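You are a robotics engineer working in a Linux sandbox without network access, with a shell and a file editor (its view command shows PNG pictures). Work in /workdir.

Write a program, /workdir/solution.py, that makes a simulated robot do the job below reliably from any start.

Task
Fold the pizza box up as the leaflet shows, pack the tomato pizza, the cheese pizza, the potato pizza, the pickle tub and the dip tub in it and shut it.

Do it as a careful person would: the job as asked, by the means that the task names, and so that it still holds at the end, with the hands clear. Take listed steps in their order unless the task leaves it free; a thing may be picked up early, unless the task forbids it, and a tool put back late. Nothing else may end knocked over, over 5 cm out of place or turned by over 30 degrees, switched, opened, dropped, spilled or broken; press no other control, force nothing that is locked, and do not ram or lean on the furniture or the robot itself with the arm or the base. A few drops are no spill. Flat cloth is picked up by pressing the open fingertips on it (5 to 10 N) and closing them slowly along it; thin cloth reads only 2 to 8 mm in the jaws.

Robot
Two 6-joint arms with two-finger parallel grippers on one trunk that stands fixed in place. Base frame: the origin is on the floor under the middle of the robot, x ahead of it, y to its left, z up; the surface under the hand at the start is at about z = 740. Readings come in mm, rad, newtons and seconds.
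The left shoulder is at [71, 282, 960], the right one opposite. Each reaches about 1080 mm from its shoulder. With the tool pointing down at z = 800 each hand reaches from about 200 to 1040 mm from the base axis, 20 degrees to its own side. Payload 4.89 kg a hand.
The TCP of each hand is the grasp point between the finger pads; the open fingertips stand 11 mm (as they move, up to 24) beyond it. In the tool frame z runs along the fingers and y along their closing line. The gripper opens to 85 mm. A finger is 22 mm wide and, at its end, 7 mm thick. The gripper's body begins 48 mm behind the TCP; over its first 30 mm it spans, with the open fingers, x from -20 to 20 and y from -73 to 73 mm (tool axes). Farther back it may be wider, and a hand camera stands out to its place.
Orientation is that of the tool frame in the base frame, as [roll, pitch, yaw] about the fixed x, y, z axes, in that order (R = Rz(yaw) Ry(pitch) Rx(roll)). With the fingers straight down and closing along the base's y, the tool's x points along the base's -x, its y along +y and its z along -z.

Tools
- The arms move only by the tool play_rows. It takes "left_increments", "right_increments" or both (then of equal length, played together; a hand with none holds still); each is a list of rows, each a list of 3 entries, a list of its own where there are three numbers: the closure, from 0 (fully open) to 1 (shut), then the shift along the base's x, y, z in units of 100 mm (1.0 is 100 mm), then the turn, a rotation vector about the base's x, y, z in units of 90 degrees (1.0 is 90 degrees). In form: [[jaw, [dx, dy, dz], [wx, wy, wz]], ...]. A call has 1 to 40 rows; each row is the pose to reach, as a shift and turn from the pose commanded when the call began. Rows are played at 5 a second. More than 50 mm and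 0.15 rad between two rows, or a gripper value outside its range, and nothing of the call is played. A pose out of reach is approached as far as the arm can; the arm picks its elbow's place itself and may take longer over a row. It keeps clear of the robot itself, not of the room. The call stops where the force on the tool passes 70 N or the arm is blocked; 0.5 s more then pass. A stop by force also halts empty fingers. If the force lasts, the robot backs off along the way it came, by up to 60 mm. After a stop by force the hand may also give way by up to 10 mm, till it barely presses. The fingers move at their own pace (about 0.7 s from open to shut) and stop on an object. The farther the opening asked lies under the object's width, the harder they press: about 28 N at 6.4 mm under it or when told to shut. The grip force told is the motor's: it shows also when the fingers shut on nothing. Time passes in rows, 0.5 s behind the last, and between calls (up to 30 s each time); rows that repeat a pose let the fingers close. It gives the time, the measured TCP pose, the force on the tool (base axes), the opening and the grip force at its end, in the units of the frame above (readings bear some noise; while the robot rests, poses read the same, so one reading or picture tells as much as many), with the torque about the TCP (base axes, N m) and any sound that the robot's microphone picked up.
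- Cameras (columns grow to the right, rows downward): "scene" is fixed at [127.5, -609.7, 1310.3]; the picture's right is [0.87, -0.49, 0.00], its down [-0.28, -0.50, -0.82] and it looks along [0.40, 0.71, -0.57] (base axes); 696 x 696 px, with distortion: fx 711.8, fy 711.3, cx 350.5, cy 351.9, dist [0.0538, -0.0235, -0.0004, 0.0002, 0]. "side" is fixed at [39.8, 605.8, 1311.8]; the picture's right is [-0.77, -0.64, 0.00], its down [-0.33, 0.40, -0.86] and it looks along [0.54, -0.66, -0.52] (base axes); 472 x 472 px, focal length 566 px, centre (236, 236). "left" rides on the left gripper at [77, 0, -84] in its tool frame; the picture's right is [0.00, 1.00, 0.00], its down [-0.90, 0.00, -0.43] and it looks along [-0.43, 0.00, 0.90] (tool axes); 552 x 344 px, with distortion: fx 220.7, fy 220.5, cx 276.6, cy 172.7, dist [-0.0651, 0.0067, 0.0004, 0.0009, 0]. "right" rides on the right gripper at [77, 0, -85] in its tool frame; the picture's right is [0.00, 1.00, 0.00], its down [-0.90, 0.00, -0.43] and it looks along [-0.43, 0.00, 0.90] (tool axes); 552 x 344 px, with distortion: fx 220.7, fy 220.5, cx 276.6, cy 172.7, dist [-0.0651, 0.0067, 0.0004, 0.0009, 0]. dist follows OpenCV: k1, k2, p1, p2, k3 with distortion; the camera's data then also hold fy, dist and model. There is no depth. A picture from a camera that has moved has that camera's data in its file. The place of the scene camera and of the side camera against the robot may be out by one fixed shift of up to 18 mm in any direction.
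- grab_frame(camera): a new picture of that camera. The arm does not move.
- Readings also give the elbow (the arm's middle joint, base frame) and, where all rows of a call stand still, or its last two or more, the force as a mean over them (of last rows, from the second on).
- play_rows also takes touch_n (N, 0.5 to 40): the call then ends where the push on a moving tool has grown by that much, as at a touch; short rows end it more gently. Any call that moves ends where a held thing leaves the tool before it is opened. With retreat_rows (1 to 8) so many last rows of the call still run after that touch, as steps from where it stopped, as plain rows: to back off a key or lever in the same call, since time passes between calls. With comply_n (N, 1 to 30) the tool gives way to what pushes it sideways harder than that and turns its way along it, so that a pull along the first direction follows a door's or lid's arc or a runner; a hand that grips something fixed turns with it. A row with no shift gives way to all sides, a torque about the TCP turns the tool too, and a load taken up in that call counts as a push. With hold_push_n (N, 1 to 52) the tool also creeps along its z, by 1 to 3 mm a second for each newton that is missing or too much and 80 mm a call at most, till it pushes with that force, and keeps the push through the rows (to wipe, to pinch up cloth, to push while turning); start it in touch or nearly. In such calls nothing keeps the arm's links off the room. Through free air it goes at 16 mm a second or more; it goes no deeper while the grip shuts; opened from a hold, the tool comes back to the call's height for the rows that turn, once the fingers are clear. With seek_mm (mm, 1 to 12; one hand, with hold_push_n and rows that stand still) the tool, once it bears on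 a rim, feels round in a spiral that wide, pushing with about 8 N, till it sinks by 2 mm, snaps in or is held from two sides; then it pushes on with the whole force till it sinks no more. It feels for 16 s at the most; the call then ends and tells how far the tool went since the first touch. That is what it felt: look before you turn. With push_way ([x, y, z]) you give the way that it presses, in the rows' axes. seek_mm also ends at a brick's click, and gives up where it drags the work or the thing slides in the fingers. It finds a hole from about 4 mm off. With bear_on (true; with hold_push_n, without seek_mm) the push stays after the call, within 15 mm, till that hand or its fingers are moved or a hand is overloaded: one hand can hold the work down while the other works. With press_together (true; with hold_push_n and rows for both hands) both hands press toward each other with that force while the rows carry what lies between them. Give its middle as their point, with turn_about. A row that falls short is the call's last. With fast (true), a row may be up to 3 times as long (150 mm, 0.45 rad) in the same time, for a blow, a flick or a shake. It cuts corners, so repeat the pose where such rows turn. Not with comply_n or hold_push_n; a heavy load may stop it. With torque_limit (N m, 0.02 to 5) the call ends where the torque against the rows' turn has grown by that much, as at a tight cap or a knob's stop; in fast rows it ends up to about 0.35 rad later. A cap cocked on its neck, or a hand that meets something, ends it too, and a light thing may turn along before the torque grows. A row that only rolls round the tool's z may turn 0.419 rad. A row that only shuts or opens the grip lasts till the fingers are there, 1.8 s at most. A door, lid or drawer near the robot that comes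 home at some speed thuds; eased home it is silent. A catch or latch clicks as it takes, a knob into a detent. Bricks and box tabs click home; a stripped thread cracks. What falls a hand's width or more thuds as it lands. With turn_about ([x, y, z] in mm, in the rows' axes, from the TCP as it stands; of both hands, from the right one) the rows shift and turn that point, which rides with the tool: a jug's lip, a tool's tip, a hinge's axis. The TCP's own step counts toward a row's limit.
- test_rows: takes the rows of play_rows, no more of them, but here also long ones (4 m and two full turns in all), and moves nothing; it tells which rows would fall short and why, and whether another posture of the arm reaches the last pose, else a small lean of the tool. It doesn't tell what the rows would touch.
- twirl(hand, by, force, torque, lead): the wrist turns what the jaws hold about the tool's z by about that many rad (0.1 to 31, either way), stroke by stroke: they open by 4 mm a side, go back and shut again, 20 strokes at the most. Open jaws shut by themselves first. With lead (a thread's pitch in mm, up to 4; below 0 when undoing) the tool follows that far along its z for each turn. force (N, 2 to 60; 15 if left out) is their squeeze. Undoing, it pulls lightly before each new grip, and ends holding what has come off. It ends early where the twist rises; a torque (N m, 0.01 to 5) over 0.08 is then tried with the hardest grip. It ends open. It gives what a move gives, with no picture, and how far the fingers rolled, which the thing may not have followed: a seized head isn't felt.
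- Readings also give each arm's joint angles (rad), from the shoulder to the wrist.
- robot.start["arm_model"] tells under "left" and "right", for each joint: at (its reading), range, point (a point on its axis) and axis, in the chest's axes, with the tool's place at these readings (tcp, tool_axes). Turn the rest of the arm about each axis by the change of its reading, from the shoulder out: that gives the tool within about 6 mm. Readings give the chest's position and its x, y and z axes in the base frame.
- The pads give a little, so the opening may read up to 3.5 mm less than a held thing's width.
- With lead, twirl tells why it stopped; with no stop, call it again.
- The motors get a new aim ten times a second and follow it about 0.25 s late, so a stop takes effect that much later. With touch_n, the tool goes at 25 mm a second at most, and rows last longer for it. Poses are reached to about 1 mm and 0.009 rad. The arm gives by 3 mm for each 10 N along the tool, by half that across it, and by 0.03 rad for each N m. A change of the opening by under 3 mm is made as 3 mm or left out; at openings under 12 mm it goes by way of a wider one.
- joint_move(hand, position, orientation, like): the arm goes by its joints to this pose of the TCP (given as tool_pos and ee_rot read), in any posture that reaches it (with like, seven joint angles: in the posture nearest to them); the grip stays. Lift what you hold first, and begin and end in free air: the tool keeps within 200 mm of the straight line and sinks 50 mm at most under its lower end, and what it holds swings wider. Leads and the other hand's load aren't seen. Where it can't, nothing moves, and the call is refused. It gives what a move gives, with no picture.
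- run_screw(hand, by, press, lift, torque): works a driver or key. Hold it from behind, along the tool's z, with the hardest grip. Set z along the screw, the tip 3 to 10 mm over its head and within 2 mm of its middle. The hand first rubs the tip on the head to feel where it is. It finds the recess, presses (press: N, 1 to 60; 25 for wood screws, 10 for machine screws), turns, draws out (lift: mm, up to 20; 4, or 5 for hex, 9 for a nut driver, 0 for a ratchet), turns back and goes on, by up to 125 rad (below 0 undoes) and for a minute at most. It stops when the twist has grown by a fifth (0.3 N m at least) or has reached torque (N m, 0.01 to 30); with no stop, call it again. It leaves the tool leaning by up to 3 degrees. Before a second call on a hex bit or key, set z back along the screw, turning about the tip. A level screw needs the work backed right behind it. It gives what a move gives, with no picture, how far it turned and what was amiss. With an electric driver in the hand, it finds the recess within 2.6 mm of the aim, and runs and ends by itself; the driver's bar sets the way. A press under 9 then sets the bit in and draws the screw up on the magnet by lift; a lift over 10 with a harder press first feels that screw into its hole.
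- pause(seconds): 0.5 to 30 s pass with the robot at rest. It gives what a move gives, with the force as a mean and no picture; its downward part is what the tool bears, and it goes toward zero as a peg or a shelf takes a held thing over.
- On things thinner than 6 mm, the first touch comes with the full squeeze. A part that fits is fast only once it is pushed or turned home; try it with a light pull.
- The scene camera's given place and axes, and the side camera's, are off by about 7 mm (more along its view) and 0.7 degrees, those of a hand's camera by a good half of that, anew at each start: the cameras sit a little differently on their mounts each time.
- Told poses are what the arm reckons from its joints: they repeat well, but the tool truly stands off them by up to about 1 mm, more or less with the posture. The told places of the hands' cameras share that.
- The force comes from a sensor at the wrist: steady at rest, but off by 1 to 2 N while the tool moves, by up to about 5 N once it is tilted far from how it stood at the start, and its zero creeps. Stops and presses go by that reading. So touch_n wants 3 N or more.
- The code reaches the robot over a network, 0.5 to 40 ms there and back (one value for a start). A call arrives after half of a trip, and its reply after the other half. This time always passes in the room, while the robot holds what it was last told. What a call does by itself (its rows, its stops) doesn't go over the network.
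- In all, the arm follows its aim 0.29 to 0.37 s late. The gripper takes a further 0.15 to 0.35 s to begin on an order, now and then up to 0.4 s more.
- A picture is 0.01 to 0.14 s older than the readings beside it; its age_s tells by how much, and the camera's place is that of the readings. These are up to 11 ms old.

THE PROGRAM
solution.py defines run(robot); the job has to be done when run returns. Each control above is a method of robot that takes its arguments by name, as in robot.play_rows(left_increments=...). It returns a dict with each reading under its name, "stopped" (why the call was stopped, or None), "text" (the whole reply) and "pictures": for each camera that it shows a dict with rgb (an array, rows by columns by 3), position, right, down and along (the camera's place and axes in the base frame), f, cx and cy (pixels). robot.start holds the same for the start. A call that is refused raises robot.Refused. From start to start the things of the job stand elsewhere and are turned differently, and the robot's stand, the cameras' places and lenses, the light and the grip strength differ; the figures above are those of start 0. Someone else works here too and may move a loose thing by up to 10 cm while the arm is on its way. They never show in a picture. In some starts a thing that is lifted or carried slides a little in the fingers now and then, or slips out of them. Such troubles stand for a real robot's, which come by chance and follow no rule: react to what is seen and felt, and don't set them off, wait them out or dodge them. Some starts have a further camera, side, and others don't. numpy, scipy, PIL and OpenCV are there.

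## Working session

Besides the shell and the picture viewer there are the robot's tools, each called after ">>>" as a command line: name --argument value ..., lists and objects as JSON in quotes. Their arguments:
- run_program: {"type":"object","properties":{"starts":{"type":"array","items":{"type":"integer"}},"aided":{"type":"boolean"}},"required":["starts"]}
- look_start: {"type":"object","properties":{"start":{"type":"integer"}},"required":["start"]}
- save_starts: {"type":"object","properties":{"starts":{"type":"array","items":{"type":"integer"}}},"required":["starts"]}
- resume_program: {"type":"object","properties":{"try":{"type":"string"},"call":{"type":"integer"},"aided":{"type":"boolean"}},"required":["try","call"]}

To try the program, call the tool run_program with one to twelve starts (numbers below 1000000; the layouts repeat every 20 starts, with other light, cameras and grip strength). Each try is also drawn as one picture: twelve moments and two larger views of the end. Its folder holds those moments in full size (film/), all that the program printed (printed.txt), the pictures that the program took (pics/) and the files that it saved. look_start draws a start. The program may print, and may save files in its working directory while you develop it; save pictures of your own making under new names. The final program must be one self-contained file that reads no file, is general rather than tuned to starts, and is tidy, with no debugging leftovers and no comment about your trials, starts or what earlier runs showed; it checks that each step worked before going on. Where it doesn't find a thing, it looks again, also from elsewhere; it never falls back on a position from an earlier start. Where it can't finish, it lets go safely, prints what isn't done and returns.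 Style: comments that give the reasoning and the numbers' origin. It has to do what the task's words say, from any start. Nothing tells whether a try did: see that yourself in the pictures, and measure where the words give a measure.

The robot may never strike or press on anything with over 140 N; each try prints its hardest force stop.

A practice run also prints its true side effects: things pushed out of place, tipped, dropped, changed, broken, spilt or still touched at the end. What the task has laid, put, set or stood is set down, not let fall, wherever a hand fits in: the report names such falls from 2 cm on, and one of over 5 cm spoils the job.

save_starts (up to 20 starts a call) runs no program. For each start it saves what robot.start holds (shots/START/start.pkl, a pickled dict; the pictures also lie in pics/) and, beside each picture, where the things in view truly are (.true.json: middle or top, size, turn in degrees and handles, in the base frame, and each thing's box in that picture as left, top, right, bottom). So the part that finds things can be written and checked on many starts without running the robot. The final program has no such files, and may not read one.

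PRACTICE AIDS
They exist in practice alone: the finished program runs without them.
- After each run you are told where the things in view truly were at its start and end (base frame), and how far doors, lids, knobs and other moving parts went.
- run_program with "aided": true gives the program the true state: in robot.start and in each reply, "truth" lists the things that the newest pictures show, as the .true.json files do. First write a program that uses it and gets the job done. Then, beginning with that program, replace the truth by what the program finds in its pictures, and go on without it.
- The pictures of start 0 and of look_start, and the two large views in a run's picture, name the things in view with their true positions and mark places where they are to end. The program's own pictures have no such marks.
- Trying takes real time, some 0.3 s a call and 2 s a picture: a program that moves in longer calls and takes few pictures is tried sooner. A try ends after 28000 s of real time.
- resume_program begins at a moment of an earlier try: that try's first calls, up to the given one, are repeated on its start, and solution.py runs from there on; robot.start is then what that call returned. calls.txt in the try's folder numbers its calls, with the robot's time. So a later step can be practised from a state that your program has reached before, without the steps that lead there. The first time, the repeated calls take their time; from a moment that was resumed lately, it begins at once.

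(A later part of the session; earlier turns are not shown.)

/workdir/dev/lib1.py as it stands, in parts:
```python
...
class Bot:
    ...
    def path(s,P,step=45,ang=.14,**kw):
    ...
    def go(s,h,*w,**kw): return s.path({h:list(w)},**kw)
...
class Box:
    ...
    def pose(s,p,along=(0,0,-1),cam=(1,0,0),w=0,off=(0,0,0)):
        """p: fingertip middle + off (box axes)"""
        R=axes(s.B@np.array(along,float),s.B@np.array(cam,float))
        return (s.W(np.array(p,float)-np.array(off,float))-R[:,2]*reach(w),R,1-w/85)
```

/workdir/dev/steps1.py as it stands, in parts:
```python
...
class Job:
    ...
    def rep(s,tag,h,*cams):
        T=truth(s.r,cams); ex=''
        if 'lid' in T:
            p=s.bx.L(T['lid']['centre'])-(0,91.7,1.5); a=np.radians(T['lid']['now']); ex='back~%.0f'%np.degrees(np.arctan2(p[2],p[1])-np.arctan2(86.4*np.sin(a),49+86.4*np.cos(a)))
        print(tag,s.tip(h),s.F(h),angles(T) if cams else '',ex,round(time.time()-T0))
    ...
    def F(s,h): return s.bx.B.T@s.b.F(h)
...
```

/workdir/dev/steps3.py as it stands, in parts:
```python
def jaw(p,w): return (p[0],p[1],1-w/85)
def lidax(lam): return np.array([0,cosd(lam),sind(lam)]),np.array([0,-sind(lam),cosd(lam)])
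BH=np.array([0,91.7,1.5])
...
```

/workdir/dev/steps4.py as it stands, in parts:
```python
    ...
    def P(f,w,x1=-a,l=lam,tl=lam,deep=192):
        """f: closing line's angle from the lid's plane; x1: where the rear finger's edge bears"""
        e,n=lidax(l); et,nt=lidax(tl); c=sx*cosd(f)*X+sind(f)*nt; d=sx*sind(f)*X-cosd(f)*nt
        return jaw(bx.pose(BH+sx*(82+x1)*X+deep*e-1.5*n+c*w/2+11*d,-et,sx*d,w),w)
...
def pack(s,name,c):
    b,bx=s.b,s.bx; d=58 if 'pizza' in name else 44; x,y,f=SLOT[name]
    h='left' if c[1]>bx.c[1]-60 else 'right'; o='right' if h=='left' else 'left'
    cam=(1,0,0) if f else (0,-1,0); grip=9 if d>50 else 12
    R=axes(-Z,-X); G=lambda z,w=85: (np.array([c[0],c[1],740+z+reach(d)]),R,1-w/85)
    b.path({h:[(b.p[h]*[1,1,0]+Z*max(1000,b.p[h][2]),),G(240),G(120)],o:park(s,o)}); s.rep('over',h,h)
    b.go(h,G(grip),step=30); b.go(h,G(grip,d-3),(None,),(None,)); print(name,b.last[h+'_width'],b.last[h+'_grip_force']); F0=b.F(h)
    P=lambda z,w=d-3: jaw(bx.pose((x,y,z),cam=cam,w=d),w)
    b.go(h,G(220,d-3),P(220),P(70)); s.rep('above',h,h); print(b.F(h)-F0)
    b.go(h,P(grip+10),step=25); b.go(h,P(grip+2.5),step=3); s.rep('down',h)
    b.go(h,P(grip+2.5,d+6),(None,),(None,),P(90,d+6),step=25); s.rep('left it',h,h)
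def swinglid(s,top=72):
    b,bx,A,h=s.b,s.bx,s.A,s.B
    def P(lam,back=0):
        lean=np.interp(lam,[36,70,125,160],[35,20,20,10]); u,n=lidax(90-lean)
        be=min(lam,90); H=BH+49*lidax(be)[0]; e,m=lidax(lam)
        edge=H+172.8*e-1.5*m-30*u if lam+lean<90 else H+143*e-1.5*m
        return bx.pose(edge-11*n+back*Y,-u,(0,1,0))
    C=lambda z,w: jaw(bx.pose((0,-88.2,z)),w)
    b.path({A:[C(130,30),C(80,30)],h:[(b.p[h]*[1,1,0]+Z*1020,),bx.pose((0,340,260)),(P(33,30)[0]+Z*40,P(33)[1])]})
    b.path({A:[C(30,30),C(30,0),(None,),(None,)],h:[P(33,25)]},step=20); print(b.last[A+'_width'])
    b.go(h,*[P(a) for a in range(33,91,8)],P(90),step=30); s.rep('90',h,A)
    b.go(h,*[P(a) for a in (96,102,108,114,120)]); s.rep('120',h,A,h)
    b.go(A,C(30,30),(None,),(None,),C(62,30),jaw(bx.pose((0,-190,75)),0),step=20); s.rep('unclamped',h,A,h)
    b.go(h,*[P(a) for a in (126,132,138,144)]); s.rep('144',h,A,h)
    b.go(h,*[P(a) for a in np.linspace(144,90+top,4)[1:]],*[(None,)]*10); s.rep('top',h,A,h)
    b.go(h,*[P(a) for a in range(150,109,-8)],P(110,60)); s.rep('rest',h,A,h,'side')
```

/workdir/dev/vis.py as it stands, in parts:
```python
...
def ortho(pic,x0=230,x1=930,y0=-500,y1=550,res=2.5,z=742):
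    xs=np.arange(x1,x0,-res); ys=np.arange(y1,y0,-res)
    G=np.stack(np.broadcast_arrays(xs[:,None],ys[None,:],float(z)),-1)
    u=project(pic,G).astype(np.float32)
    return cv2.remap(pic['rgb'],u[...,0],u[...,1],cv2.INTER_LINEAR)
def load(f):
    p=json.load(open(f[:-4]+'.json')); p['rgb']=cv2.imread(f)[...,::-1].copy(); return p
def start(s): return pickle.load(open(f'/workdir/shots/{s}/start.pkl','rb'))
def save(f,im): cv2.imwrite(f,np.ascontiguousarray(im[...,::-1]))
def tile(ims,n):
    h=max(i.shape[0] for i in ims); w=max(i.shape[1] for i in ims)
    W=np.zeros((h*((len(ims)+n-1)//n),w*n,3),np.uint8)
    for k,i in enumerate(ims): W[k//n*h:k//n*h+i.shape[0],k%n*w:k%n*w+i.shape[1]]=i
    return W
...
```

View /workdir/pics/v.png

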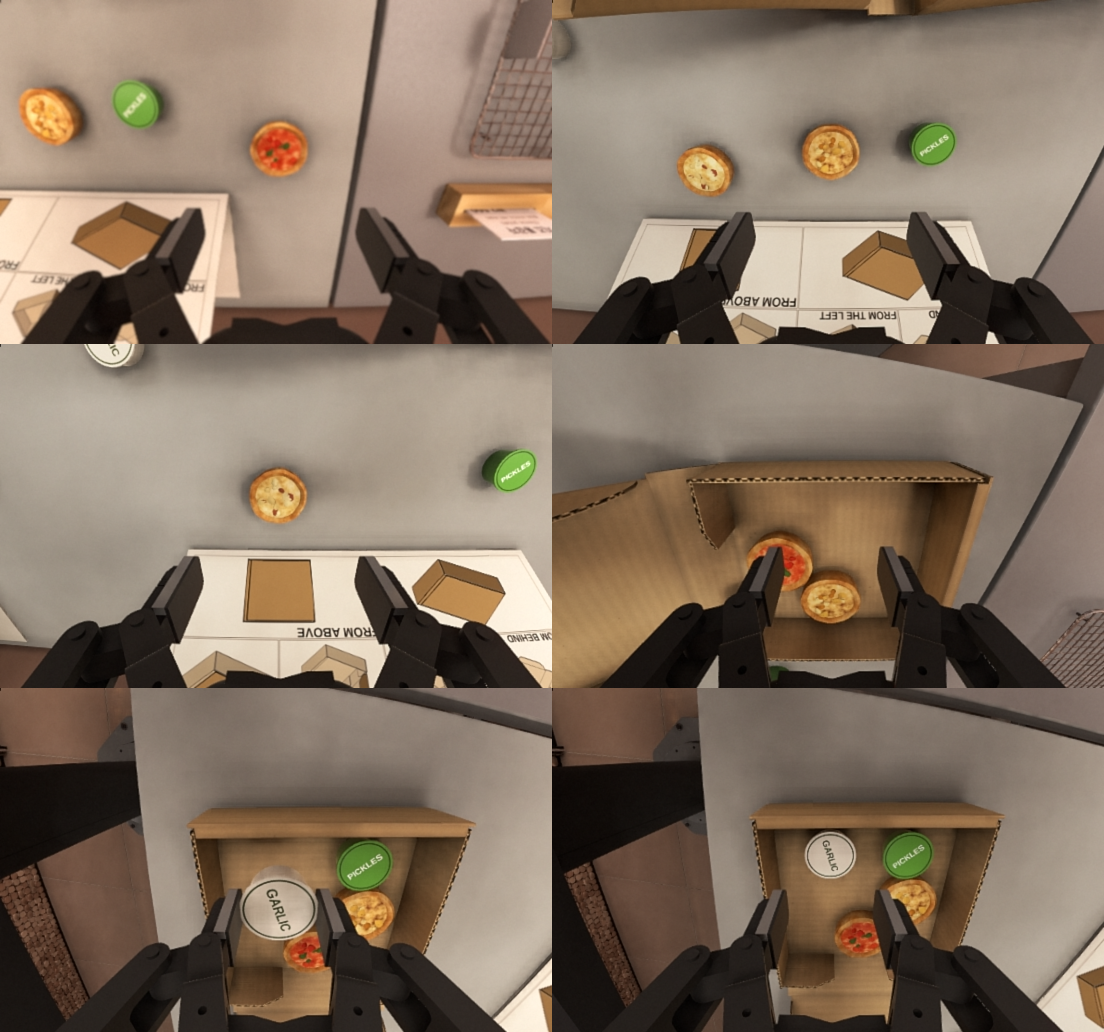

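```bash
cd /workdir
python3 - <<'E'
s=open('dev/steps4.py').read()
s=s.replace("b.go(h,G(grip,d-3),(None,),(None,)); print","b.go(h,G(grip,d-5)); print").replace("w=d-3: jaw","w=d-5: jaw").replace("G(220,d-3)","G(220,d-5)")
s=s.replace("""    b.path({A:[C(130,30),C(80,30)],h:[(b.p[h]*[1,1,0]+Z*1020,),bx.pose((0,340,260)),(P(33,30)[0]+Z*40,P(33)[1])]})
""","""    b.go(h,(b.p[h]*[1,1,0]+Z*1020,),bx.pose((0,340,260)))
    b.path({A:[C(130,30),C(80,30)],h:[(P(33,30)[0]+Z*90,P(33)[1]),(P(33,30)[0]+Z*40,P(33)[1])]})
""")
open('dev/steps4.py','w').write(s)
E
cat dev/lib1.py dev/steps1.py dev/steps2.py dev/steps3.py dev/steps4.py > solution.py; cat >> solution.py <<'E'
def run(robot):
    j=s=Job(robot,{'pizza box':{'centre':[507,20],'yaw':-172}}); b,bx=j.b,j.bx
    pack(j,'potato pizza',(749,-263))
    swinglid(j)
E
```

```text
(no output)
```

>>> resume_program --try "036_start6" --call 216 --aided true

```text
start 6: the program ran to its end; ended at 388 s after 31 calls; force stops 0; side effects: pz box lid is still touched; picture: runs/037_start6/film.png
truly, at the start (base frame, mm): pizza box middle [509.0, 21.0, 741.0], turned -170.0 degrees; tomato pizza middle [765.0, 108.0, 750.0], turned 124.0 degrees; pizza box inside top [510.0, 20.0, 743.0], turned -170.0 degrees; cheese pizza middle [728.0, -128.0, 750.0], turned 83.0 degrees; potato pizza middle [749.0, -263.0, 750.0], turned 123.0 degrees; pickle tub middle [718.0, -27.0, 750.0], turned 129.0 degrees; dip tub middle [611.0, -397.0, 750.0], turned 17.0 degrees; pizza box lid flap middle [566.0, -308.0, 741.0], turned to 0.0 degrees (shut 90.0, open 0.0); pizza box front wall middle [490.0, 136.0, 741.0], turned to -0.0 degrees (shut 90.0, open 0.0); pizza box left front ear middle [599.0, 156.0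, 741.0], turned to -0.0 degrees (shut 90.0, open 0.0); small croquette middle [520.0, -515.0, 759.0], turned -90.0 degrees; pizza box wall top middle [485.0, 164.0, 741.0], turned to -0.0 degrees (shut 90.0, open 0.0); pizza box inner wall middle [480.0, 191.0, 741.0], turned to 0.0 degrees (shut 90.0, open 0.0); pizza box left side middle [619.0, 40.0, 741.0], turned to 0.0 degrees (shut 90.0, open 0.0); pizza box lid middle [548.0, -203.0, 741.0], turned to 0.0 degrees (shut 90.0, open 0.0); chicken bite middle [442.0, -510.0, 758.0], turned -90.0 degrees
truly, at the end (base frame, mm): pizza box middle [508.0, 21.0, 741.0], turned -172.0 degrees; tomato pizza middle [514.0, -27.0, 753.0], turned 42.0 degrees; pizza box inside top [508.0, 19.0, 743.0], turned -172.0 degrees; cheese pizza middle [550.0, 23.0, 753.0], turned 91.0 degrees; potato pizza middle [466.0, 11.0, 753.0], turned 131.0 degrees; pickle tub middle [534.0, 75.0, 753.0], turned 50.0 degrees; dip tub middle [466.0, 76.0, 753.0], turned -66.0 degrees; pizza box lid flap middle [520.0, -61.0, 963.0], turned to 54.8 degrees (shut 90.0, open 0.0); pizza box lid middle [524.0, -88.0, 868.0], turned to 41.1 degrees (shut 90.0, open 0.0); pizza box wall top middle [495.0, 108.0, 791.0], turned to 88.6 degrees (shut 90.0, open 0.0); pizza box right lid wing middle [442.0, -80.0, 869.0], turned to 97.2 degrees (shut 90.0, open 0.0); pizza box left lid wing middle [599.0, -57.0, 869.0], turned to 99.6 degrees (shut 90.0, open 0.0); pizza box front wall middle [494.0, 112.0, 766.0], turned to 89.4 degrees (shut 90.0, open 0.0); pizza box inner wall middle [496.0, 104.0, 767.0], turned to 90.6 degrees (shut 90.0, open 0.0); pizza box back wall middle [523.0, -84.0, 762.0], turned to 55.4 degrees (shut 90.0, open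 0.0); pizza box right back ear middle [463.0, -76.0, 766.0], turned to 89.3 degrees (shut 90.0, open 0.0)
truly, parts that move: pizza box lid flap turns from 90 (shut) to 0 (open) degrees: 0 at the start, 0 to 54.8 on the way, 54.8 at the end; pizza box front wall turns from 90 (shut) to 0 (open) degrees: -0 at the start, -0 to 89.7 on the way, 89.4 at the end; pizza box left front ear turns from 90 (shut) to 0 (open) degrees: -0 at the start, -0 to 89.6 on the way, 89.6 at the end; pizza box wall top turns from 90 (shut) to 0 (open) degrees: -0 at the start, -0 to 89.4 on the way, 88.6 at the end; pizza box inner wall turns from 90 (shut) to 0 (open) degrees: 0 at the start, 0 to 91.1 on the way, 90.6 at the end; pizza box left side turns from 90 (shut) to 0 (open) degrees: 0 at the start, 0 to 90.2 on the way, 90.2 at the end; pizza box lid turns from 90 (shut) to 0 (open) degrees: 0 at the start, 0 to 71.1 on the way, 41.1 at the end; pizza box right side turns from 90 (shut) to 0 (open) degrees: 90.4 at the start, 90.4 to 90.4 on the way, 90.4 at the end
over [-201.   313.8  128.6] [-0.1 -0.1  0.3] bwall=34 llwing=100 lid=3 lflap=55 rlwing=97 box [507.0, 20.0, 741.0]-172.0 back~33 175
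potato pizza 53.0 1.2
above [42.9  2.8 69.2] [-0.5  0.1  0.2] bwall=34 box [507.0, 20.0, 741.0]-172.0  189
[ 0.1  0.1 -1.2]
down [42.5  3.  11. ] [-0.3  0.5  1.1]   195
left it [42.6  3.  90.8] [ 0.5  0.8 -0.3] bwall=33 box [507.0, 23.0, 741.0]-172.0  201
9.8
90 [ -0.9 103.4 189.4] [-1.2  0.8 -0.7] llwing=100 lid=10 lflap=55 rlwing=97 box [508.0, 20.0, 742.0]-172.0 back~83 231
120 [ -0.2  32.  171.7] [-1.3  2.7  0.6] llwing=100 lid=29 lflap=55 rlwing=97 box [508.0, 20.0, 742.0]-172.0 back~90 241
unclamped [ -0.  32. 172.] [-0.5  2.5  0.5] bwall=90 llwing=100 lid=29 lflap=55 rlwing=97 box [508.0, 20.0, 741.0]-172.0 back~91 253
144 [ -0.9 -12.  133.3] [-0.   1.2  0.5] llwing=100 lid=53 lflap=55 rlwing=97 box [508.0, 21.0, 741.0]-172.0 back~91 260
top [ -0.6 -33.1  94.8] [-0.4 -0.1  0.9] llwing=100 lid=71 lflap=55 rlwing=97 box [508.0, 21.0, 741.0]-172.0 back~91 269
rest [ -0.  114.5 181.7] [-0.8 -0.1 -0.2] bwall=55 llwing=100 lid=41 lflap=55 rlwing=97 box [508.0, 21.0, 741.0]-172.0 back~56 279
```

```bash
cd /workdir
python3 - <<'E'
s=open('dev/steps4.py').read()
i=s.index('def swinglid')
s=s[:i]+'''def swinglid(s,top=62):
    b,bx,A,h=s.b,s.bx,s.A,s.B
    def P(lam,back=0):
        lean=np.interp(lam,[36,70,125,150],[35,20,20,30]); u,n=lidax(90-lean)
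        be=min(lam,90); H=BH+49*lidax(be)[0]; e,m=lidax(lam)
        edge=H+172.8*e-1.5*m-30*u if lam+lean<90 else H+np.interp(lam,[70,90],[143,112])*e-1.5*m
        return bx.pose(edge-11*n+back*Y,-u,(0,1,0))
    C=lambda z,w: jaw(bx.pose((0,-88.2,z)),w)
    b.go(h,(b.p[h]*[1,1,0]+Z*1020,),bx.pose((0,340,260)))
    b.path({A:[C(130,30),C(80,30)],h:[(P(33,30)[0]+Z*90,P(33)[1]),(P(33,30)[0]+Z*40,P(33)[1])]})
    b.path({A:[C(30,30),C(30,0),(None,),(None,)],h:[P(33,25)]},step=20); print(b.last[A+'_width'])
    b.go(h,*[P(a) for a in range(33,91,8)],P(90),*[P(a) for a in (96,102,108,114,120)],step=30); s.rep('120',h,A)
    b.go(A,C(30,30)); b.go(A,C(62,30),jaw(bx.pose((0,-170,75)),0),bx.pose((0,-200,150),cam=(0,-1,0)),step=30)
    b.go(h,*[P(a) for a in np.linspace(120,90+top,7)[1:]]); s.rep('top',h,A,h)
def tuck(s,t0=28,f0=55,r=19):
    b,bx,A,B=s.b,s.bx,s.A,s.B
    def P(th,f,lean,off=0):
        d,m=lidax(180-th+f); u,n=lidax(90+lean)
        return bx.pose(BH+49*Z+172.8*lidax(180-th)[0]+r*d-(1.5+off)*m+11*n,-u,(0,-1,0))
    b.go(A,P(t0,f0,15,30),P(t0,f0,15,8),P(t0-1,f0+8,15),step=20); s.rep('on flap',A,A,B)
    S=lambda y,z: bx.pose((0,y+11,z),cam=(0,1,0))
    b.go(B,(b.p[B]+Z*15+bx.B@Y*20,),S(120,90),S(120,25),step=30); s.rep('behind',B,A,B)
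    b.go(B,S(93.2,25),step=6); s.rep('stop',B,A)
    b.go(A,*[P(th,f,l) for th,f,l in ((25.5,72,14),(24,81,12),(22,90,10),(20,98,8),(18,104,7),(17,108,6))],step=8); s.rep('flap in',A,A,B); print(s.F(B))
    b.go(A,*[P(th,92+th,6) for th in (14,11,8.5)],step=5); s.rep('flap down',A,A,B); print(s.F(B))
    p=b.p[A]; b.go(A,(p-bx.B@Y*10,),(p-bx.B@Y*25+Z*5,),step=5); s.rep('let go',A,A,B)
    T=lambda z: bx.pose((0,-62,z),cam=(0,-1,0))
    b.go(A,(p-bx.B@Y*25+Z*45,),T(100),T(80),step=25); b.go(A,T(50),*[(None,)]*15,step=6); s.rep('pressed',A,A,B)
    b.go(A,T(130)); s.rep('A off',A,A,B)
    b.go(B,S(110,25),S(120,130),step=15); s.r.pause(seconds=10); s.rep('B off',B,A,B,'side')
'''
open('dev/steps4.py','w').write(s)
E
cat dev/lib1.py dev/steps1.py dev/steps2.py dev/steps3.py dev/steps4.py > solution.py; cat >> solution.py <<'E'
def run(robot):
    j=s=Job(robot,{'pizza box':{'centre':[507.5,21],'yaw':-172}}); b,bx=j.b,j.bx
    swinglid(j); tuck(j)
E
sed -n '217,230p' runs/037_start6/calls.txt
```

```text
217 351.0 s play_rows
218 351.0 s grab_frame
219 352.5 s play_rows
220 354.4 s play_rows
221 358.7 s play_rows
222 358.7 s grab_frame
223 359.9 s play_rows
224 361.2 s play_rows
225 363.6 s play_rows
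226 363.6 s grab_frame
227 366.7 s play_rows
228 370.3 s play_rows
229 372.9 s play_rows
230 376.2 s play_rows
```

>>> resume_program --try "037_start6" --call 225 --aided true

```text
start 6: the program ran to its end; ended at 414 s after 39 calls; force stops 0; side effects: pz potato was dropped, not set down; potato pizza was let fall 8 cm into its place; picture: runs/038_start6/film.png
truly, at the start (base frame, mm): pizza box middle [509.0, 21.0, 741.0], turned -170.0 degrees; tomato pizza middle [765.0, 108.0, 750.0], turned 124.0 degrees; pizza box inside top [510.0, 20.0, 743.0], turned -170.0 degrees; cheese pizza middle [728.0, -128.0, 750.0], turned 83.0 degrees; potato pizza middle [749.0, -263.0, 750.0], turned 123.0 degrees; pickle tub middle [718.0, -27.0, 750.0], turned 129.0 degrees; dip tub middle [611.0, -397.0, 750.0], turned 17.0 degrees; pizza box lid flap middle [566.0, -308.0, 741.0], turned to 0.0 degrees (shut 90.0, open 0.0); pizza box front wall middle [490.0, 136.0, 741.0], turned to -0.0 degrees (shut 90.0, open 0.0); pizza box left front ear middle [599.0, 156.0, 741.0], turned to -0.0 degrees (shut 90.0, open 0.0); small croquette middle [520.0, -515.0, 759.0], turned -90.0 degrees; pizza box wall top middle [485.0, 164.0, 741.0], turned to -0.0 degrees (shut 90.0, open 0.0); pizza box inner wall middle [480.0, 191.0, 741.0], turned to 0.0 degrees (shut 90.0, open 0.0); pizza box left side middle [619.0, 40.0, 741.0], turned to 0.0 degrees (shut 90.0, open 0.0); pizza box lid middle [548.0, -203.0, 741.0], turned to 0.0 degrees (shut 90.0, open 0.0); chicken bite middle [442.0, -510.0, 758.0], turned -90.0 degrees
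truly, at the end (base frame, mm): pizza box middle [506.0, 23.0, 741.0], turned -172.0 degrees; potato pizza middle [751.0, -265.0, 750.0], turned 121.0 degrees; pizza box wall top middle [494.0, 110.0, 791.0], turned to 88.5 degrees (shut 90.0, open 0.0); pizza box lid middle [507.0, 16.0, 789.0], turned to 93.2 degrees (shut 90.0, open 0.0); pizza box lid flap middle [495.0, 102.0, 768.0], turned to 86.5 degrees (shut 90.0, open 0.0); pizza box inner wall middle [494.0, 107.0, 767.0], turned to 90.6 degrees (shut 90.0, open 0.0); pizza box front wall middle [493.0, 114.0, 766.0], turned to 89.4 degrees (shut 90.0, open 0.0); pizza box back wall middle [519.0, -69.0, 766.0], turned to 87.5 degrees (shut 90.0, open 0.0); pizza box right back ear middle [460.0, -73.0, 766.0], turned to 89.5 degrees (shut 90.0, open 0.0); pizza box left lid wing middle [585.0, 29.0, 771.0], turned to 99.2 degrees (shut 90.0, open 0.0); pizza box right lid wing middle [428.0, 8.0, 770.0], turned to 96.9 degrees (shut 90.0, open 0.0); pizza box left side middle [592.0, 34.0, 766.0], turned to 90.2 degrees (shut 90.0, open 0.0); pizza box right side middle [420.0, 11.0, 766.0], turned to 90.4 degrees (shut 90.0, open 0.0); leaflet middle [918.0, -161.0, 873.0], turned -90.0 degrees; potato rack middle [652.0, 425.0, 765.0], turned -90.0 degrees; small croquette middle [520.0, -515.0, 759.0], turned -90.0 degrees
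truly, parts that move: pizza box lid flap turns from 90 (shut) to 0 (open) degrees: 0 at the start, 0 to 101.6 on the way, 86.5 at the end; pizza box front wall turns from 90 (shut) to 0 (open) degrees: -0 at the start, -0 to 89.8 on the way, 89.4 at the end; pizza box left front ear turns from 90 (shut) to 0 (open) degrees: -0 at the start, -0 to -0 on the way, -0 at the end; pizza box wall top turns from 90 (shut) to 0 (open) degrees: -0 at the start, -0 to 89.5 on the way, 88.5 at the end; pizza box inner wall turns from 90 (shut) to 0 (open) degrees: 0 at the start, 0 to 91.1 on the way, 90.6 at the end; pizza box left side turns from 90 (shut) to 0 (open) degrees: 0 at the start, 0 to 90.2 on the way, 90.2 at the end; pizza box lid turns from 90 (shut) to 0 (open) degrees: 0 at the start, 0 to 93.2 on the way, 93.2 at the end; pizza box right side turns from 90 (shut) to 0 (open) degrees: 90.4 at the start, 90.4 to 90.4 on the way, 90.4 at the end
9.8
120 [ -0.2  47.6 144.4] [-0.9  1.5 -0.1] llwing=100 lid=29 lflap=55 rlwing=97 box [507.0, 21.0, 742.0]-172.0 back~90 65
top [-0.1  3.1 99. ] [-0.7  0.8  1.3] bwall=90 llwing=100 lid=59 lflap=55 rlwing=97 box [506.0, 28.0, 741.0]-172.0 back~93 90
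on flap [ -0.1 -89.1 116.2] [-0.3 -1.2  1. ] bwall=90 llwing=100 lid=63 lflap=63 rlwing=97 box [507.0, 21.0, 741.0]-172.0 back~90 99
behind [ -0.3 131.1  25.4] [-0.1  0.2  0.5] bwall=90 llwing=100 lid=63 lflap=63 box [507.0, 21.0, 741.0]-172.0 back~90 107
stop [ -0.3 104.5  24.9] [ 0.   0.  -0.5] bwall=90 llwing=100 lid=63 lflap=63 box [507.0, 21.0, 741.0]-172.0 back~90 113
flap in [  0.1 -86.2  81.5] [-1.  -3.4  2. ] bwall=89 llwing=100 lid=74 lflap=102 box [506.0, 20.0, 741.0]-172.0 back~89 122
[ 0.2  3.8 -0.2]
flap down [  0.5 -91.7  55.8] [-0.8 -3.2  1.2] bwall=90 llwing=100 lid=82 lflap=95 box [507.0, 20.0, 741.0]-172.0 back~89 132
[-0.2  3.  -0.7]
let go [   0.3 -115.9   61.1] [-0.2  0.9  0.1] bwall=89 llwing=100 lid=82 lflap=94 box [506.0, 21.0, 741.0]-172.0 back~89 140
pressed [ -0.1 -62.   50. ] [-0.5  1.1  0.8] bwall=88 llwing=99 lid=93 lflap=86 box [506.0, 23.0, 741.0]-172.0 back~88 166
A off [ -0.  -62.2 129.5] [-0.2  0.5  0.1] bwall=88 llwing=99 lid=93 lflap=86 box [506.0, 23.0, 741.0]-172.0 back~88 170
B off [ -0.6 131.3 130.3] [-0.4 -0.5 -0.7] bwall=88 llwing=99 lid=93 lflap=86 box [506.0, 23.0, 741.0]-172.0 back~88 198
```

View /workdir/runs/038_start6/film.png

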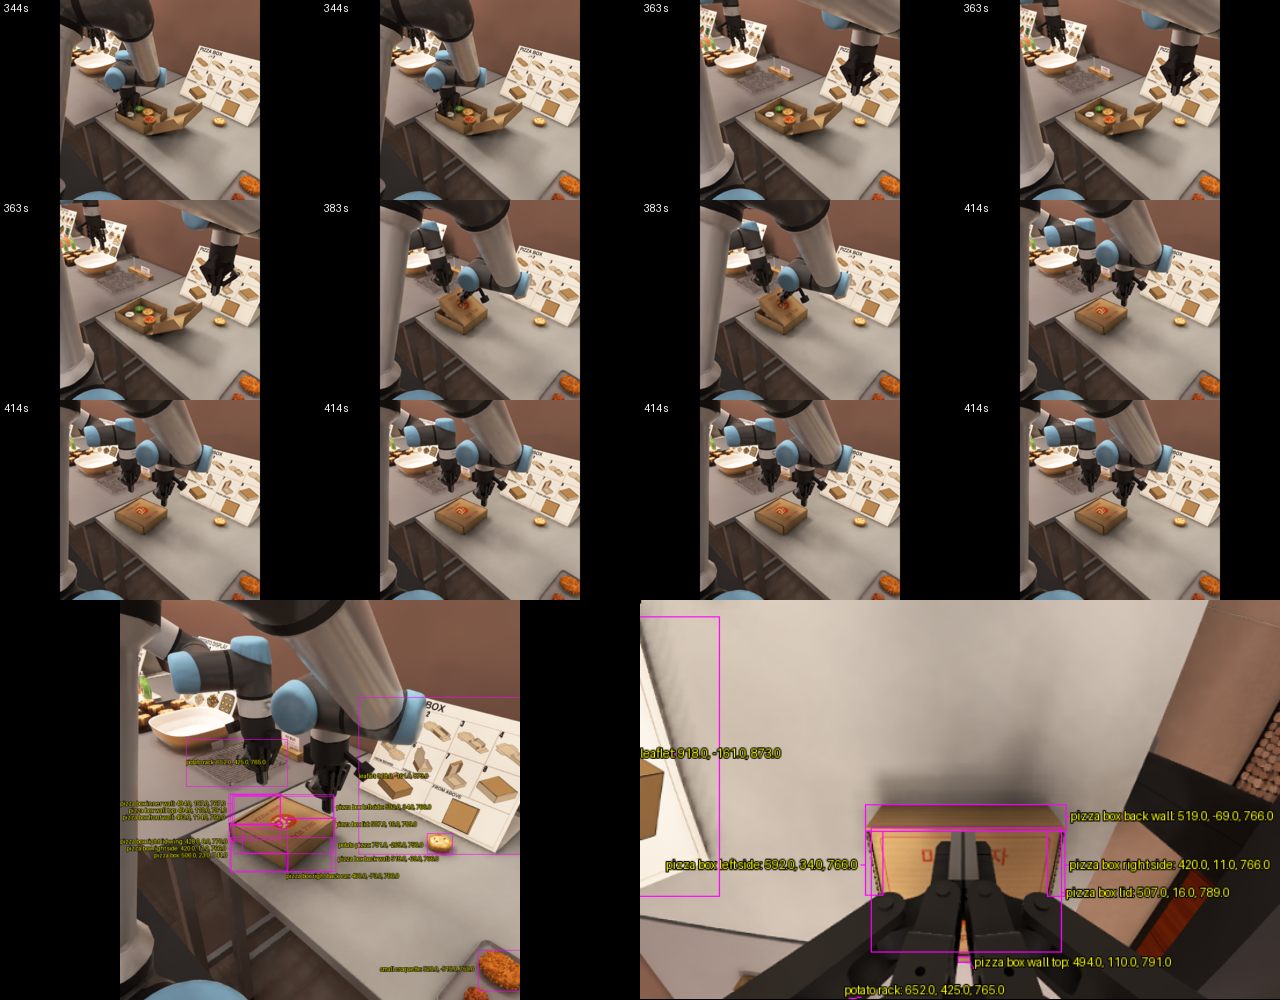

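```bash
cd /workdir
mkdir -p dev/keep; cp solution.py dev/keep/aided_038.py; sed -n '210,232p' runs/038_start6/calls.txt; head -3 runs/038_start6/printed.txt
```

```text
210 335.5 s play_rows
211 337.3 s play_rows
212 342.0 s play_rows
213 342.0 s grab_frame
214 343.1 s play_rows
215 344.3 s play_rows
216 346.8 s play_rows
217 351.0 s play_rows
218 351.0 s grab_frame
219 352.5 s play_rows
220 354.4 s play_rows
221 355.9 s play_rows
222 355.9 s grab_frame
223 357.2 s play_rows
224 358.4 s play_rows
225 360.9 s play_rows
226 362.9 s play_rows
227 366.4 s play_rows
228 369.2 s play_rows
229 373.5 s play_rows
230 373.5 s grab_frame
231 375.0 s play_rows
232 379.0 s play_rows
9.8
120 [ -0.2  47.6 144.4] [-0.9  1.5 -0.1] llwing=100 lid=29 lflap=55 rlwing=97 box [507.0, 21.0, 742.0]-172.0 back~90 65
top [-0.1  3.1 99. ] [-0.7  0.8  1.3] bwall=90 llwing=100 lid=59 lflap=55 rlwing=97 box [506.0, 28.0, 741.0]-172.0 back~93 90
```

```bash
cd /workdir; python3 - <<'E'
import re
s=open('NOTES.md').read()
s=s.replace("Resuming from a call right after a release replays differently (potato stayed on the table / 'dropped')","In the replay the potato pizza (grip 1.2 N) fell out on the lift -> 'dropped'; cause unknown, grip harder")
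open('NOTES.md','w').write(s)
E
python3 - <<'E'
import sys,glob,json; sys.path.insert(0,'dev')
from vis import *
ims=[]
for s in range(20):
    T={}
    for f in glob.glob(f'shots/{s}/pics/*.true.json'):
        for t in json.load(open(f))['things']: T[t['name']]=t
    b=T.get('pizza box') or T.get('pizza box inside'); c=np.array((b.get('centre') or b.get('top'))[:2]); a=np.radians(b['yaw']); B=np.array([[np.cos(a),-np.sin(a)],[np.sin(a),np.cos(a)]])
    if B[1,1]>0: B[:,0]*=-1
    it=[(n[:3],(B.T@(np.array(T[n]['centre'][:2])-c)).round().astype(int).tolist()) for n in ('tomato pizza','cheese pizza','potato pizza','pickle tub','dip tub') if n in T]
    print(s,c,b['yaw'],' '.join('%s%s'%(n,tuple(p)) for n,p in it))
    d=start(s); im=ortho(d['pictures']['scene'],200,900,-520,520,3.3); cv2.putText(im,str(s),(3,15),0,.5,(255,0,0),2); ims.append(im)
save('pics/v.png',tile(ims,4))
E
```

```text
0 [463.  76.] 148.0 tom(-177, -152) che(-191, -55) pot(-250, 6) pic(-127, -276) dip(-276, 184)
1 [446. 108.] -175.0 tom(-271, -8) che(-255, 99) pot(-248, 224) pic(-242, -112) dip(-243, 314)
2 [527. 181.] -173.0 tom(-223, 147) che(-215, -39) pot(-217, 258) pic(-189, 58) dip(-65, 441)
3 [550. -67.] 174.0 tom(-239, -209) che(-275, 51) pot(-175, 319) pic(-234, -63) dip(-273, 220)
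4 [573.  74.] -179.0 tom(-200, 45) che(-211, 336) pot(-200, -79) pic(-159, -178) dip(-188, 220)
5 [507.  94.] -165.0 tom(-205, -34) che(-211, -133) pot(-219, 208) pic(-213, 121) dip(-168, 292)
6 [509.  21.] -170.0 tom(-267, -41) che(-190, 185) pot(-187, 321) pic(-197, 84) dip(-28, 429)
7 [486. 135.] -156.0 tom(-221, 76) che(-213, 193) pot(-133, 375) pic(-288, -6) dip(-13, 458)
8 [503. 153.] 175.0 tom(-225, 1) che(-179, 108) pot(-213, 220) pic(-217, -145) dip(-228, 324)
9 [501. 154.] 171.0 tom(-226, -157) che(-290, 166) pot(-204, -54) pic(-229, 25) dip(-229, 381)
10 [441.  62.] 163.0 tom(-192, -169) che(-221, -80) pot(-297, 50) pic(-244, -303) dip(-212, 184)
11 [424. 160.] 7.0 tom(-270, -61) che(-204, -160) pot(-144, -247) pic(-302, 30) dip(-179, -393)
12 [580.  45.] 167.0 tom(-239, -79) che(-226, 7) pot(-260, 90) pic(-191, -158) dip(-207, 246)
13 [459. -48.] 159.0 tom(-186, -179) che(-260, -68) pot(-262, 28) pic(-148, -275) dip(-207, 137)
14 [473.  56.] 167.0 tom(-214, -105) che(-262, 18) pot(-212, 114) pic(-132, -210) dip(-205, 225)
15 [532. 122.] 159.0 tom(-192, -50) che(-245, 132) pot(-337, 257) pic(-173, -169) dip(-334, 146)
16 [473.   3.] 175.0 tom(-265, -138) che(-308, -9) pot(-288, 99) pic(-300, -237) dip(-322, 228)
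17 [539. -31.] 151.0 tom(-143, -202) che(-204, -113) pot(-240, -14) pic(-37, -265) dip(-239, 178)
18 [425.  13.] -172.0 tom(-230, 8) che(-372, -152) pot(-216, 149) pic(-264, -116) dip(-209, 236)
19 [526.  68.] -172.0 tom(-221, -74) che(-271, 34) pot(-256, 129) pic(-251, -192) dip(-177, 284)
```

View /workdir/pics/v.png

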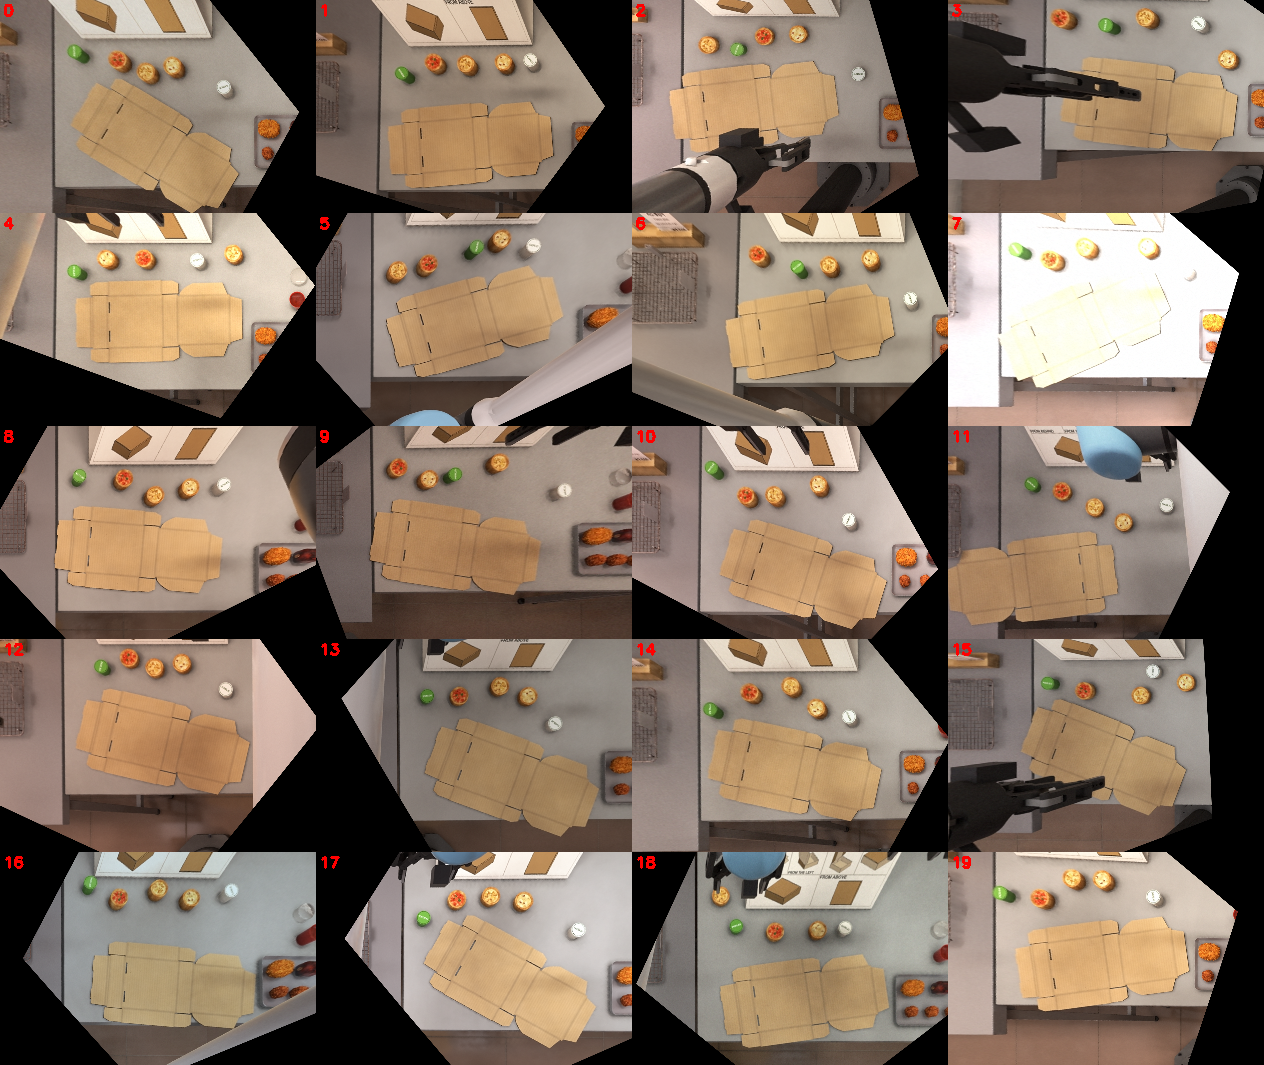

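```bash
cd /workdir; python3 - <<'E'
import sys,glob,json; sys.path.insert(0,'dev')
from vis import *
ims=[]
for s in (11,12,13,15,9,7):
    d=start(s)['pictures']; print(s,{k:(np.round(v['position']).tolist(),v['rgb'].shape[:2]) for k,v in d.items() if k in('scene','side')})
    ims.append(cv2.resize(d['scene']['rgb'],None,fx=430/d['scene']['rgb'].shape[1],fy=430/d['scene']['rgb'].shape[1],interpolation=cv2.INTER_AREA))
ims+=[cv2.resize(start(s)['pictures'][c]['rgb'],(430,268)) for s,c in ((11,'right'),(12,'right'),(7,'right'))]
save('pics/v.png',tile(ims,3)[:430*2+268])
E
```

```text
11 {'scene': ([252.0, -373.0, 1594.0], (696, 696)), 'side': ([275.0, 671.0, 1593.0], (472, 472))}
12 {'scene': ([301.0, -376.0, 1548.0], (696, 696)), 'side': ([143.0, 582.0, 1061.0], (472, 472))}
13 {'scene': ([297.0, 381.0, 1570.0], (696, 696)), 'side': ([824.0, -854.0, 1745.0], (472, 472))}
15 {'scene': ([628.0, -625.0, 1442.0], (696, 696)), 'side': ([306.0, 504.0, 1590.0], (472, 472))}
9 {'scene': ([208.0, 978.0, 1524.0], (696, 696)), 'side': ([-43.0, -1162.0, 1734.0], (472, 472))}
7 {'scene': ([309.0, -694.0, 1314.0], (696, 696)), 'side': ([187.0, 685.0, 1313.0], (472, 472))}
```

View /workdir/pics/v.png

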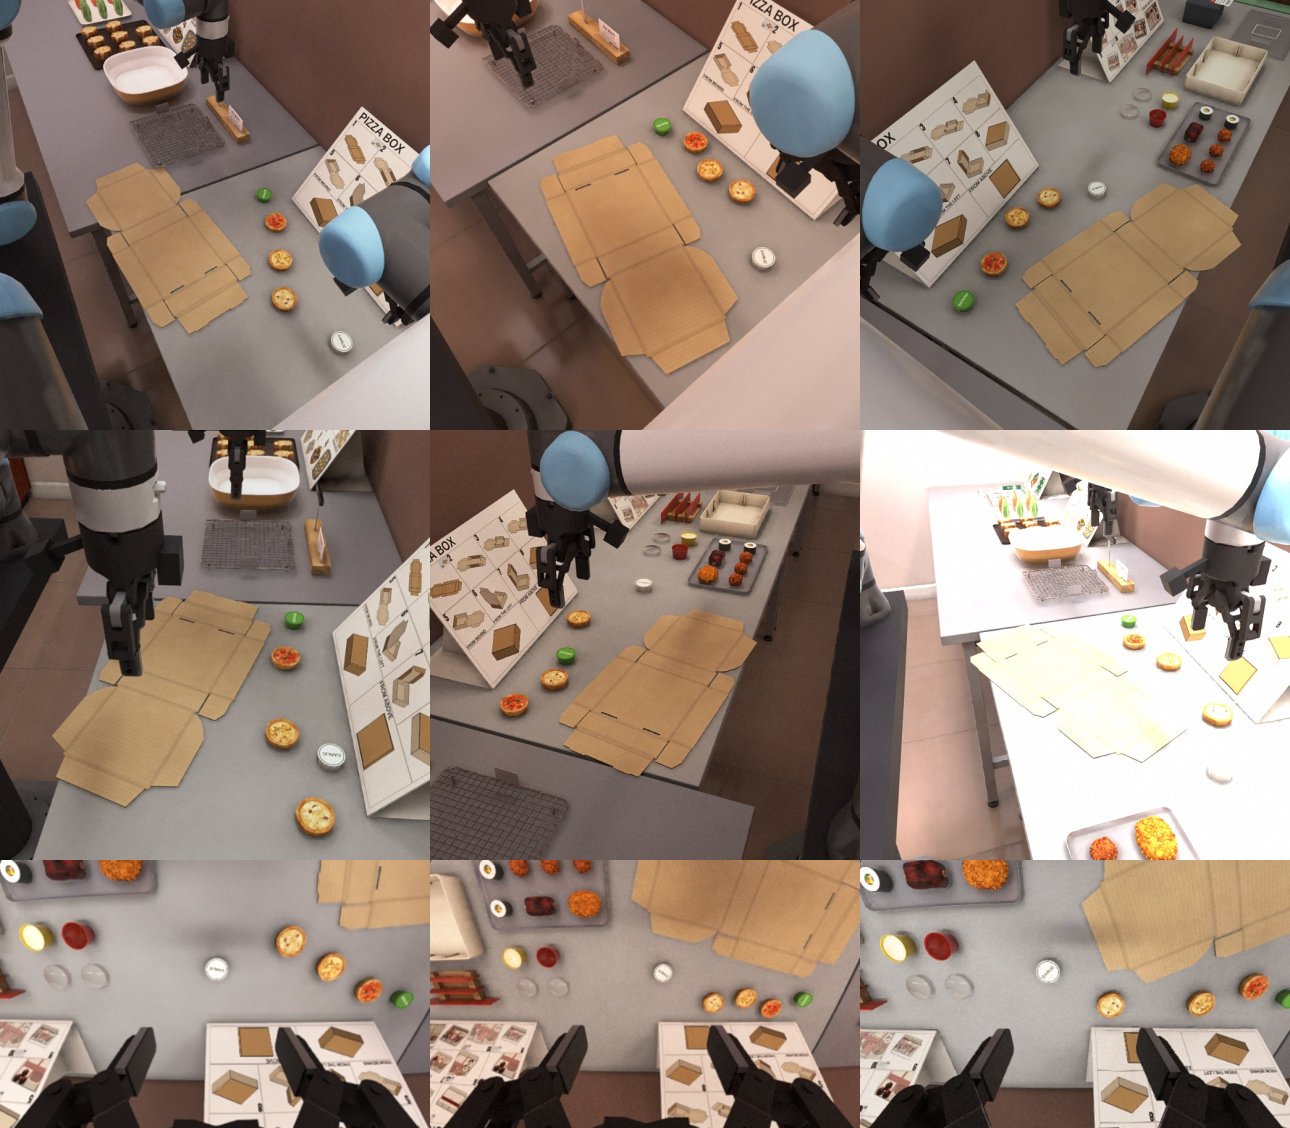

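>>> save_starts --starts '[20,21,22,23,24,25,26,27,28,29,30,31,32,33,34,35,36,37,38,39]'

```text
shots/20: start.pkl, pics/000_scene.true.json, pics/000_right.true.json, pics/000_left.true.json, pics/000_side.true.json
shots/21: start.pkl, pics/000_scene.true.json, pics/000_right.true.json, pics/000_left.true.json, pics/000_side.true.json
shots/22: start.pkl, pics/000_scene.true.json, pics/000_right.true.json, pics/000_left.true.json, pics/000_side.true.json
shots/23: start.pkl, pics/000_scene.true.json, pics/000_right.true.json, pics/000_left.true.json, pics/000_side.true.json
shots/24: start.pkl, pics/000_scene.true.json, pics/000_right.true.json, pics/000_left.true.json, pics/000_side.true.json
shots/25: start.pkl, pics/000_scene.true.json, pics/000_right.true.json, pics/000_left.true.json, pics/000_side.true.json
shots/26: start.pkl, pics/000_scene.true.json, pics/000_right.true.json, pics/000_left.true.json, pics/000_side.true.json
shots/27: start.pkl, pics/000_scene.true.json, pics/000_right.true.json, pics/000_left.true.json, pics/000_side.true.json
shots/28: start.pkl, pics/000_scene.true.json, pics/000_right.true.json, pics/000_left.true.json, pics/000_side.true.json
shots/29: start.pkl, pics/000_scene.true.json, pics/000_right.true.json, pics/000_left.true.json, pics/000_side.true.json
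shots/30: start.pkl, pics/000_scene.true.json, pics/000_right.true.json, pics/000_left.true.json, pics/000_side.true.json
shots/31: start.pkl, pics/000_scene.true.json, pics/000_right.true.json, pics/000_left.true.json, pics/000_side.true.json
shots/32: start.pkl, pics/000_scene.true.json, pics/000_right.true.json, pics/000_left.true.json, pics/000_side.true.json
shots/33: start.pkl, pics/000_scene.true.json, pics/000_right.true.json, pics/000_left.true.json, pics/000_side.true.json
shots/34: start.pkl, pics/000_scene.true.json, pics/000_right.true.json, pics/000_left.true.json, pics/000_side.true.json
shots/35: start.pkl, pics/000_scene.true.json, pics/000_right.true.json, pics/000_left.true.json, pics/000_side.true.json
shots/36: start.pkl, pics/000_scene.true.json, pics/000_right.true.json, pics/000_left.true.json, pics/000_side.true.json
shots/37: start.pkl, pics/000_scene.true.json, pics/000_right.true.json, pics/000_left.true.json, pics/000_side.true.json
shots/38: start.pkl, pics/000_scene.true.json, pics/000_right.true.json, pics/000_left.true.json, pics/000_side.true.json
shots/39: start.pkl, pics/000_scene.true.json, pics/000_right.true.json, pics/000_left.true.json, pics/000_side.true.json
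```

>>> save_starts --starts '[40,41,42,43,44,45,46,47,48,49,50,51,52,53,54,55,56,57,58,59]'

```text
shots/40: start.pkl, pics/000_scene.true.json, pics/000_right.true.json, pics/000_left.true.json, pics/000_side.true.json
shots/41: start.pkl, pics/000_scene.true.json, pics/000_right.true.json, pics/000_left.true.json, pics/000_side.true.json
shots/42: start.pkl, pics/000_scene.true.json, pics/000_right.true.json, pics/000_left.true.json, pics/000_side.true.json
shots/43: start.pkl, pics/000_scene.true.json, pics/000_right.true.json, pics/000_left.true.json, pics/000_side.true.json
shots/44: start.pkl, pics/000_scene.true.json, pics/000_right.true.json, pics/000_left.true.json, pics/000_side.true.json
shots/45: start.pkl, pics/000_scene.true.json, pics/000_right.true.json, pics/000_left.true.json, pics/000_side.true.json
shots/46: start.pkl, pics/000_scene.true.json, pics/000_right.true.json, pics/000_left.true.json, pics/000_side.true.json
shots/47: start.pkl, pics/000_scene.true.json, pics/000_right.true.json, pics/000_left.true.json, pics/000_side.true.json
shots/48: start.pkl, pics/000_scene.true.json, pics/000_right.true.json, pics/000_left.true.json, pics/000_side.true.json
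shots/49: start.pkl, pics/000_scene.true.json, pics/000_right.true.json, pics/000_left.true.json, pics/000_side.true.json
shots/50: start.pkl, pics/000_scene.true.json, pics/000_right.true.json, pics/000_left.true.json, pics/000_side.true.json
shots/51: start.pkl, pics/000_scene.true.json, pics/000_right.true.json, pics/000_left.true.json, pics/000_side.true.json
shots/52: start.pkl, pics/000_scene.true.json, pics/000_right.true.json, pics/000_left.true.json, pics/000_side.true.json
shots/53: start.pkl, pics/000_scene.true.json, pics/000_right.true.json, pics/000_left.true.json, pics/000_side.true.json
shots/54: start.pkl, pics/000_scene.true.json, pics/000_right.true.json, pics/000_left.true.json, pics/000_side.true.json
shots/55: start.pkl, pics/000_scene.true.json, pics/000_right.true.json, pics/000_left.true.json, pics/000_side.true.json
shots/56: start.pkl, pics/000_scene.true.json, pics/000_right.true.json, pics/000_left.true.json, pics/000_side.true.json
shots/57: start.pkl, pics/000_scene.true.json, pics/000_right.true.json, pics/000_left.true.json, pics/000_side.true.json
shots/58: start.pkl, pics/000_scene.true.json, pics/000_right.true.json, pics/000_left.true.json, pics/000_side.true.json
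shots/59: start.pkl, pics/000_scene.true.json, pics/000_right.true.json, pics/000_left.true.json, pics/000_side.true.json
```

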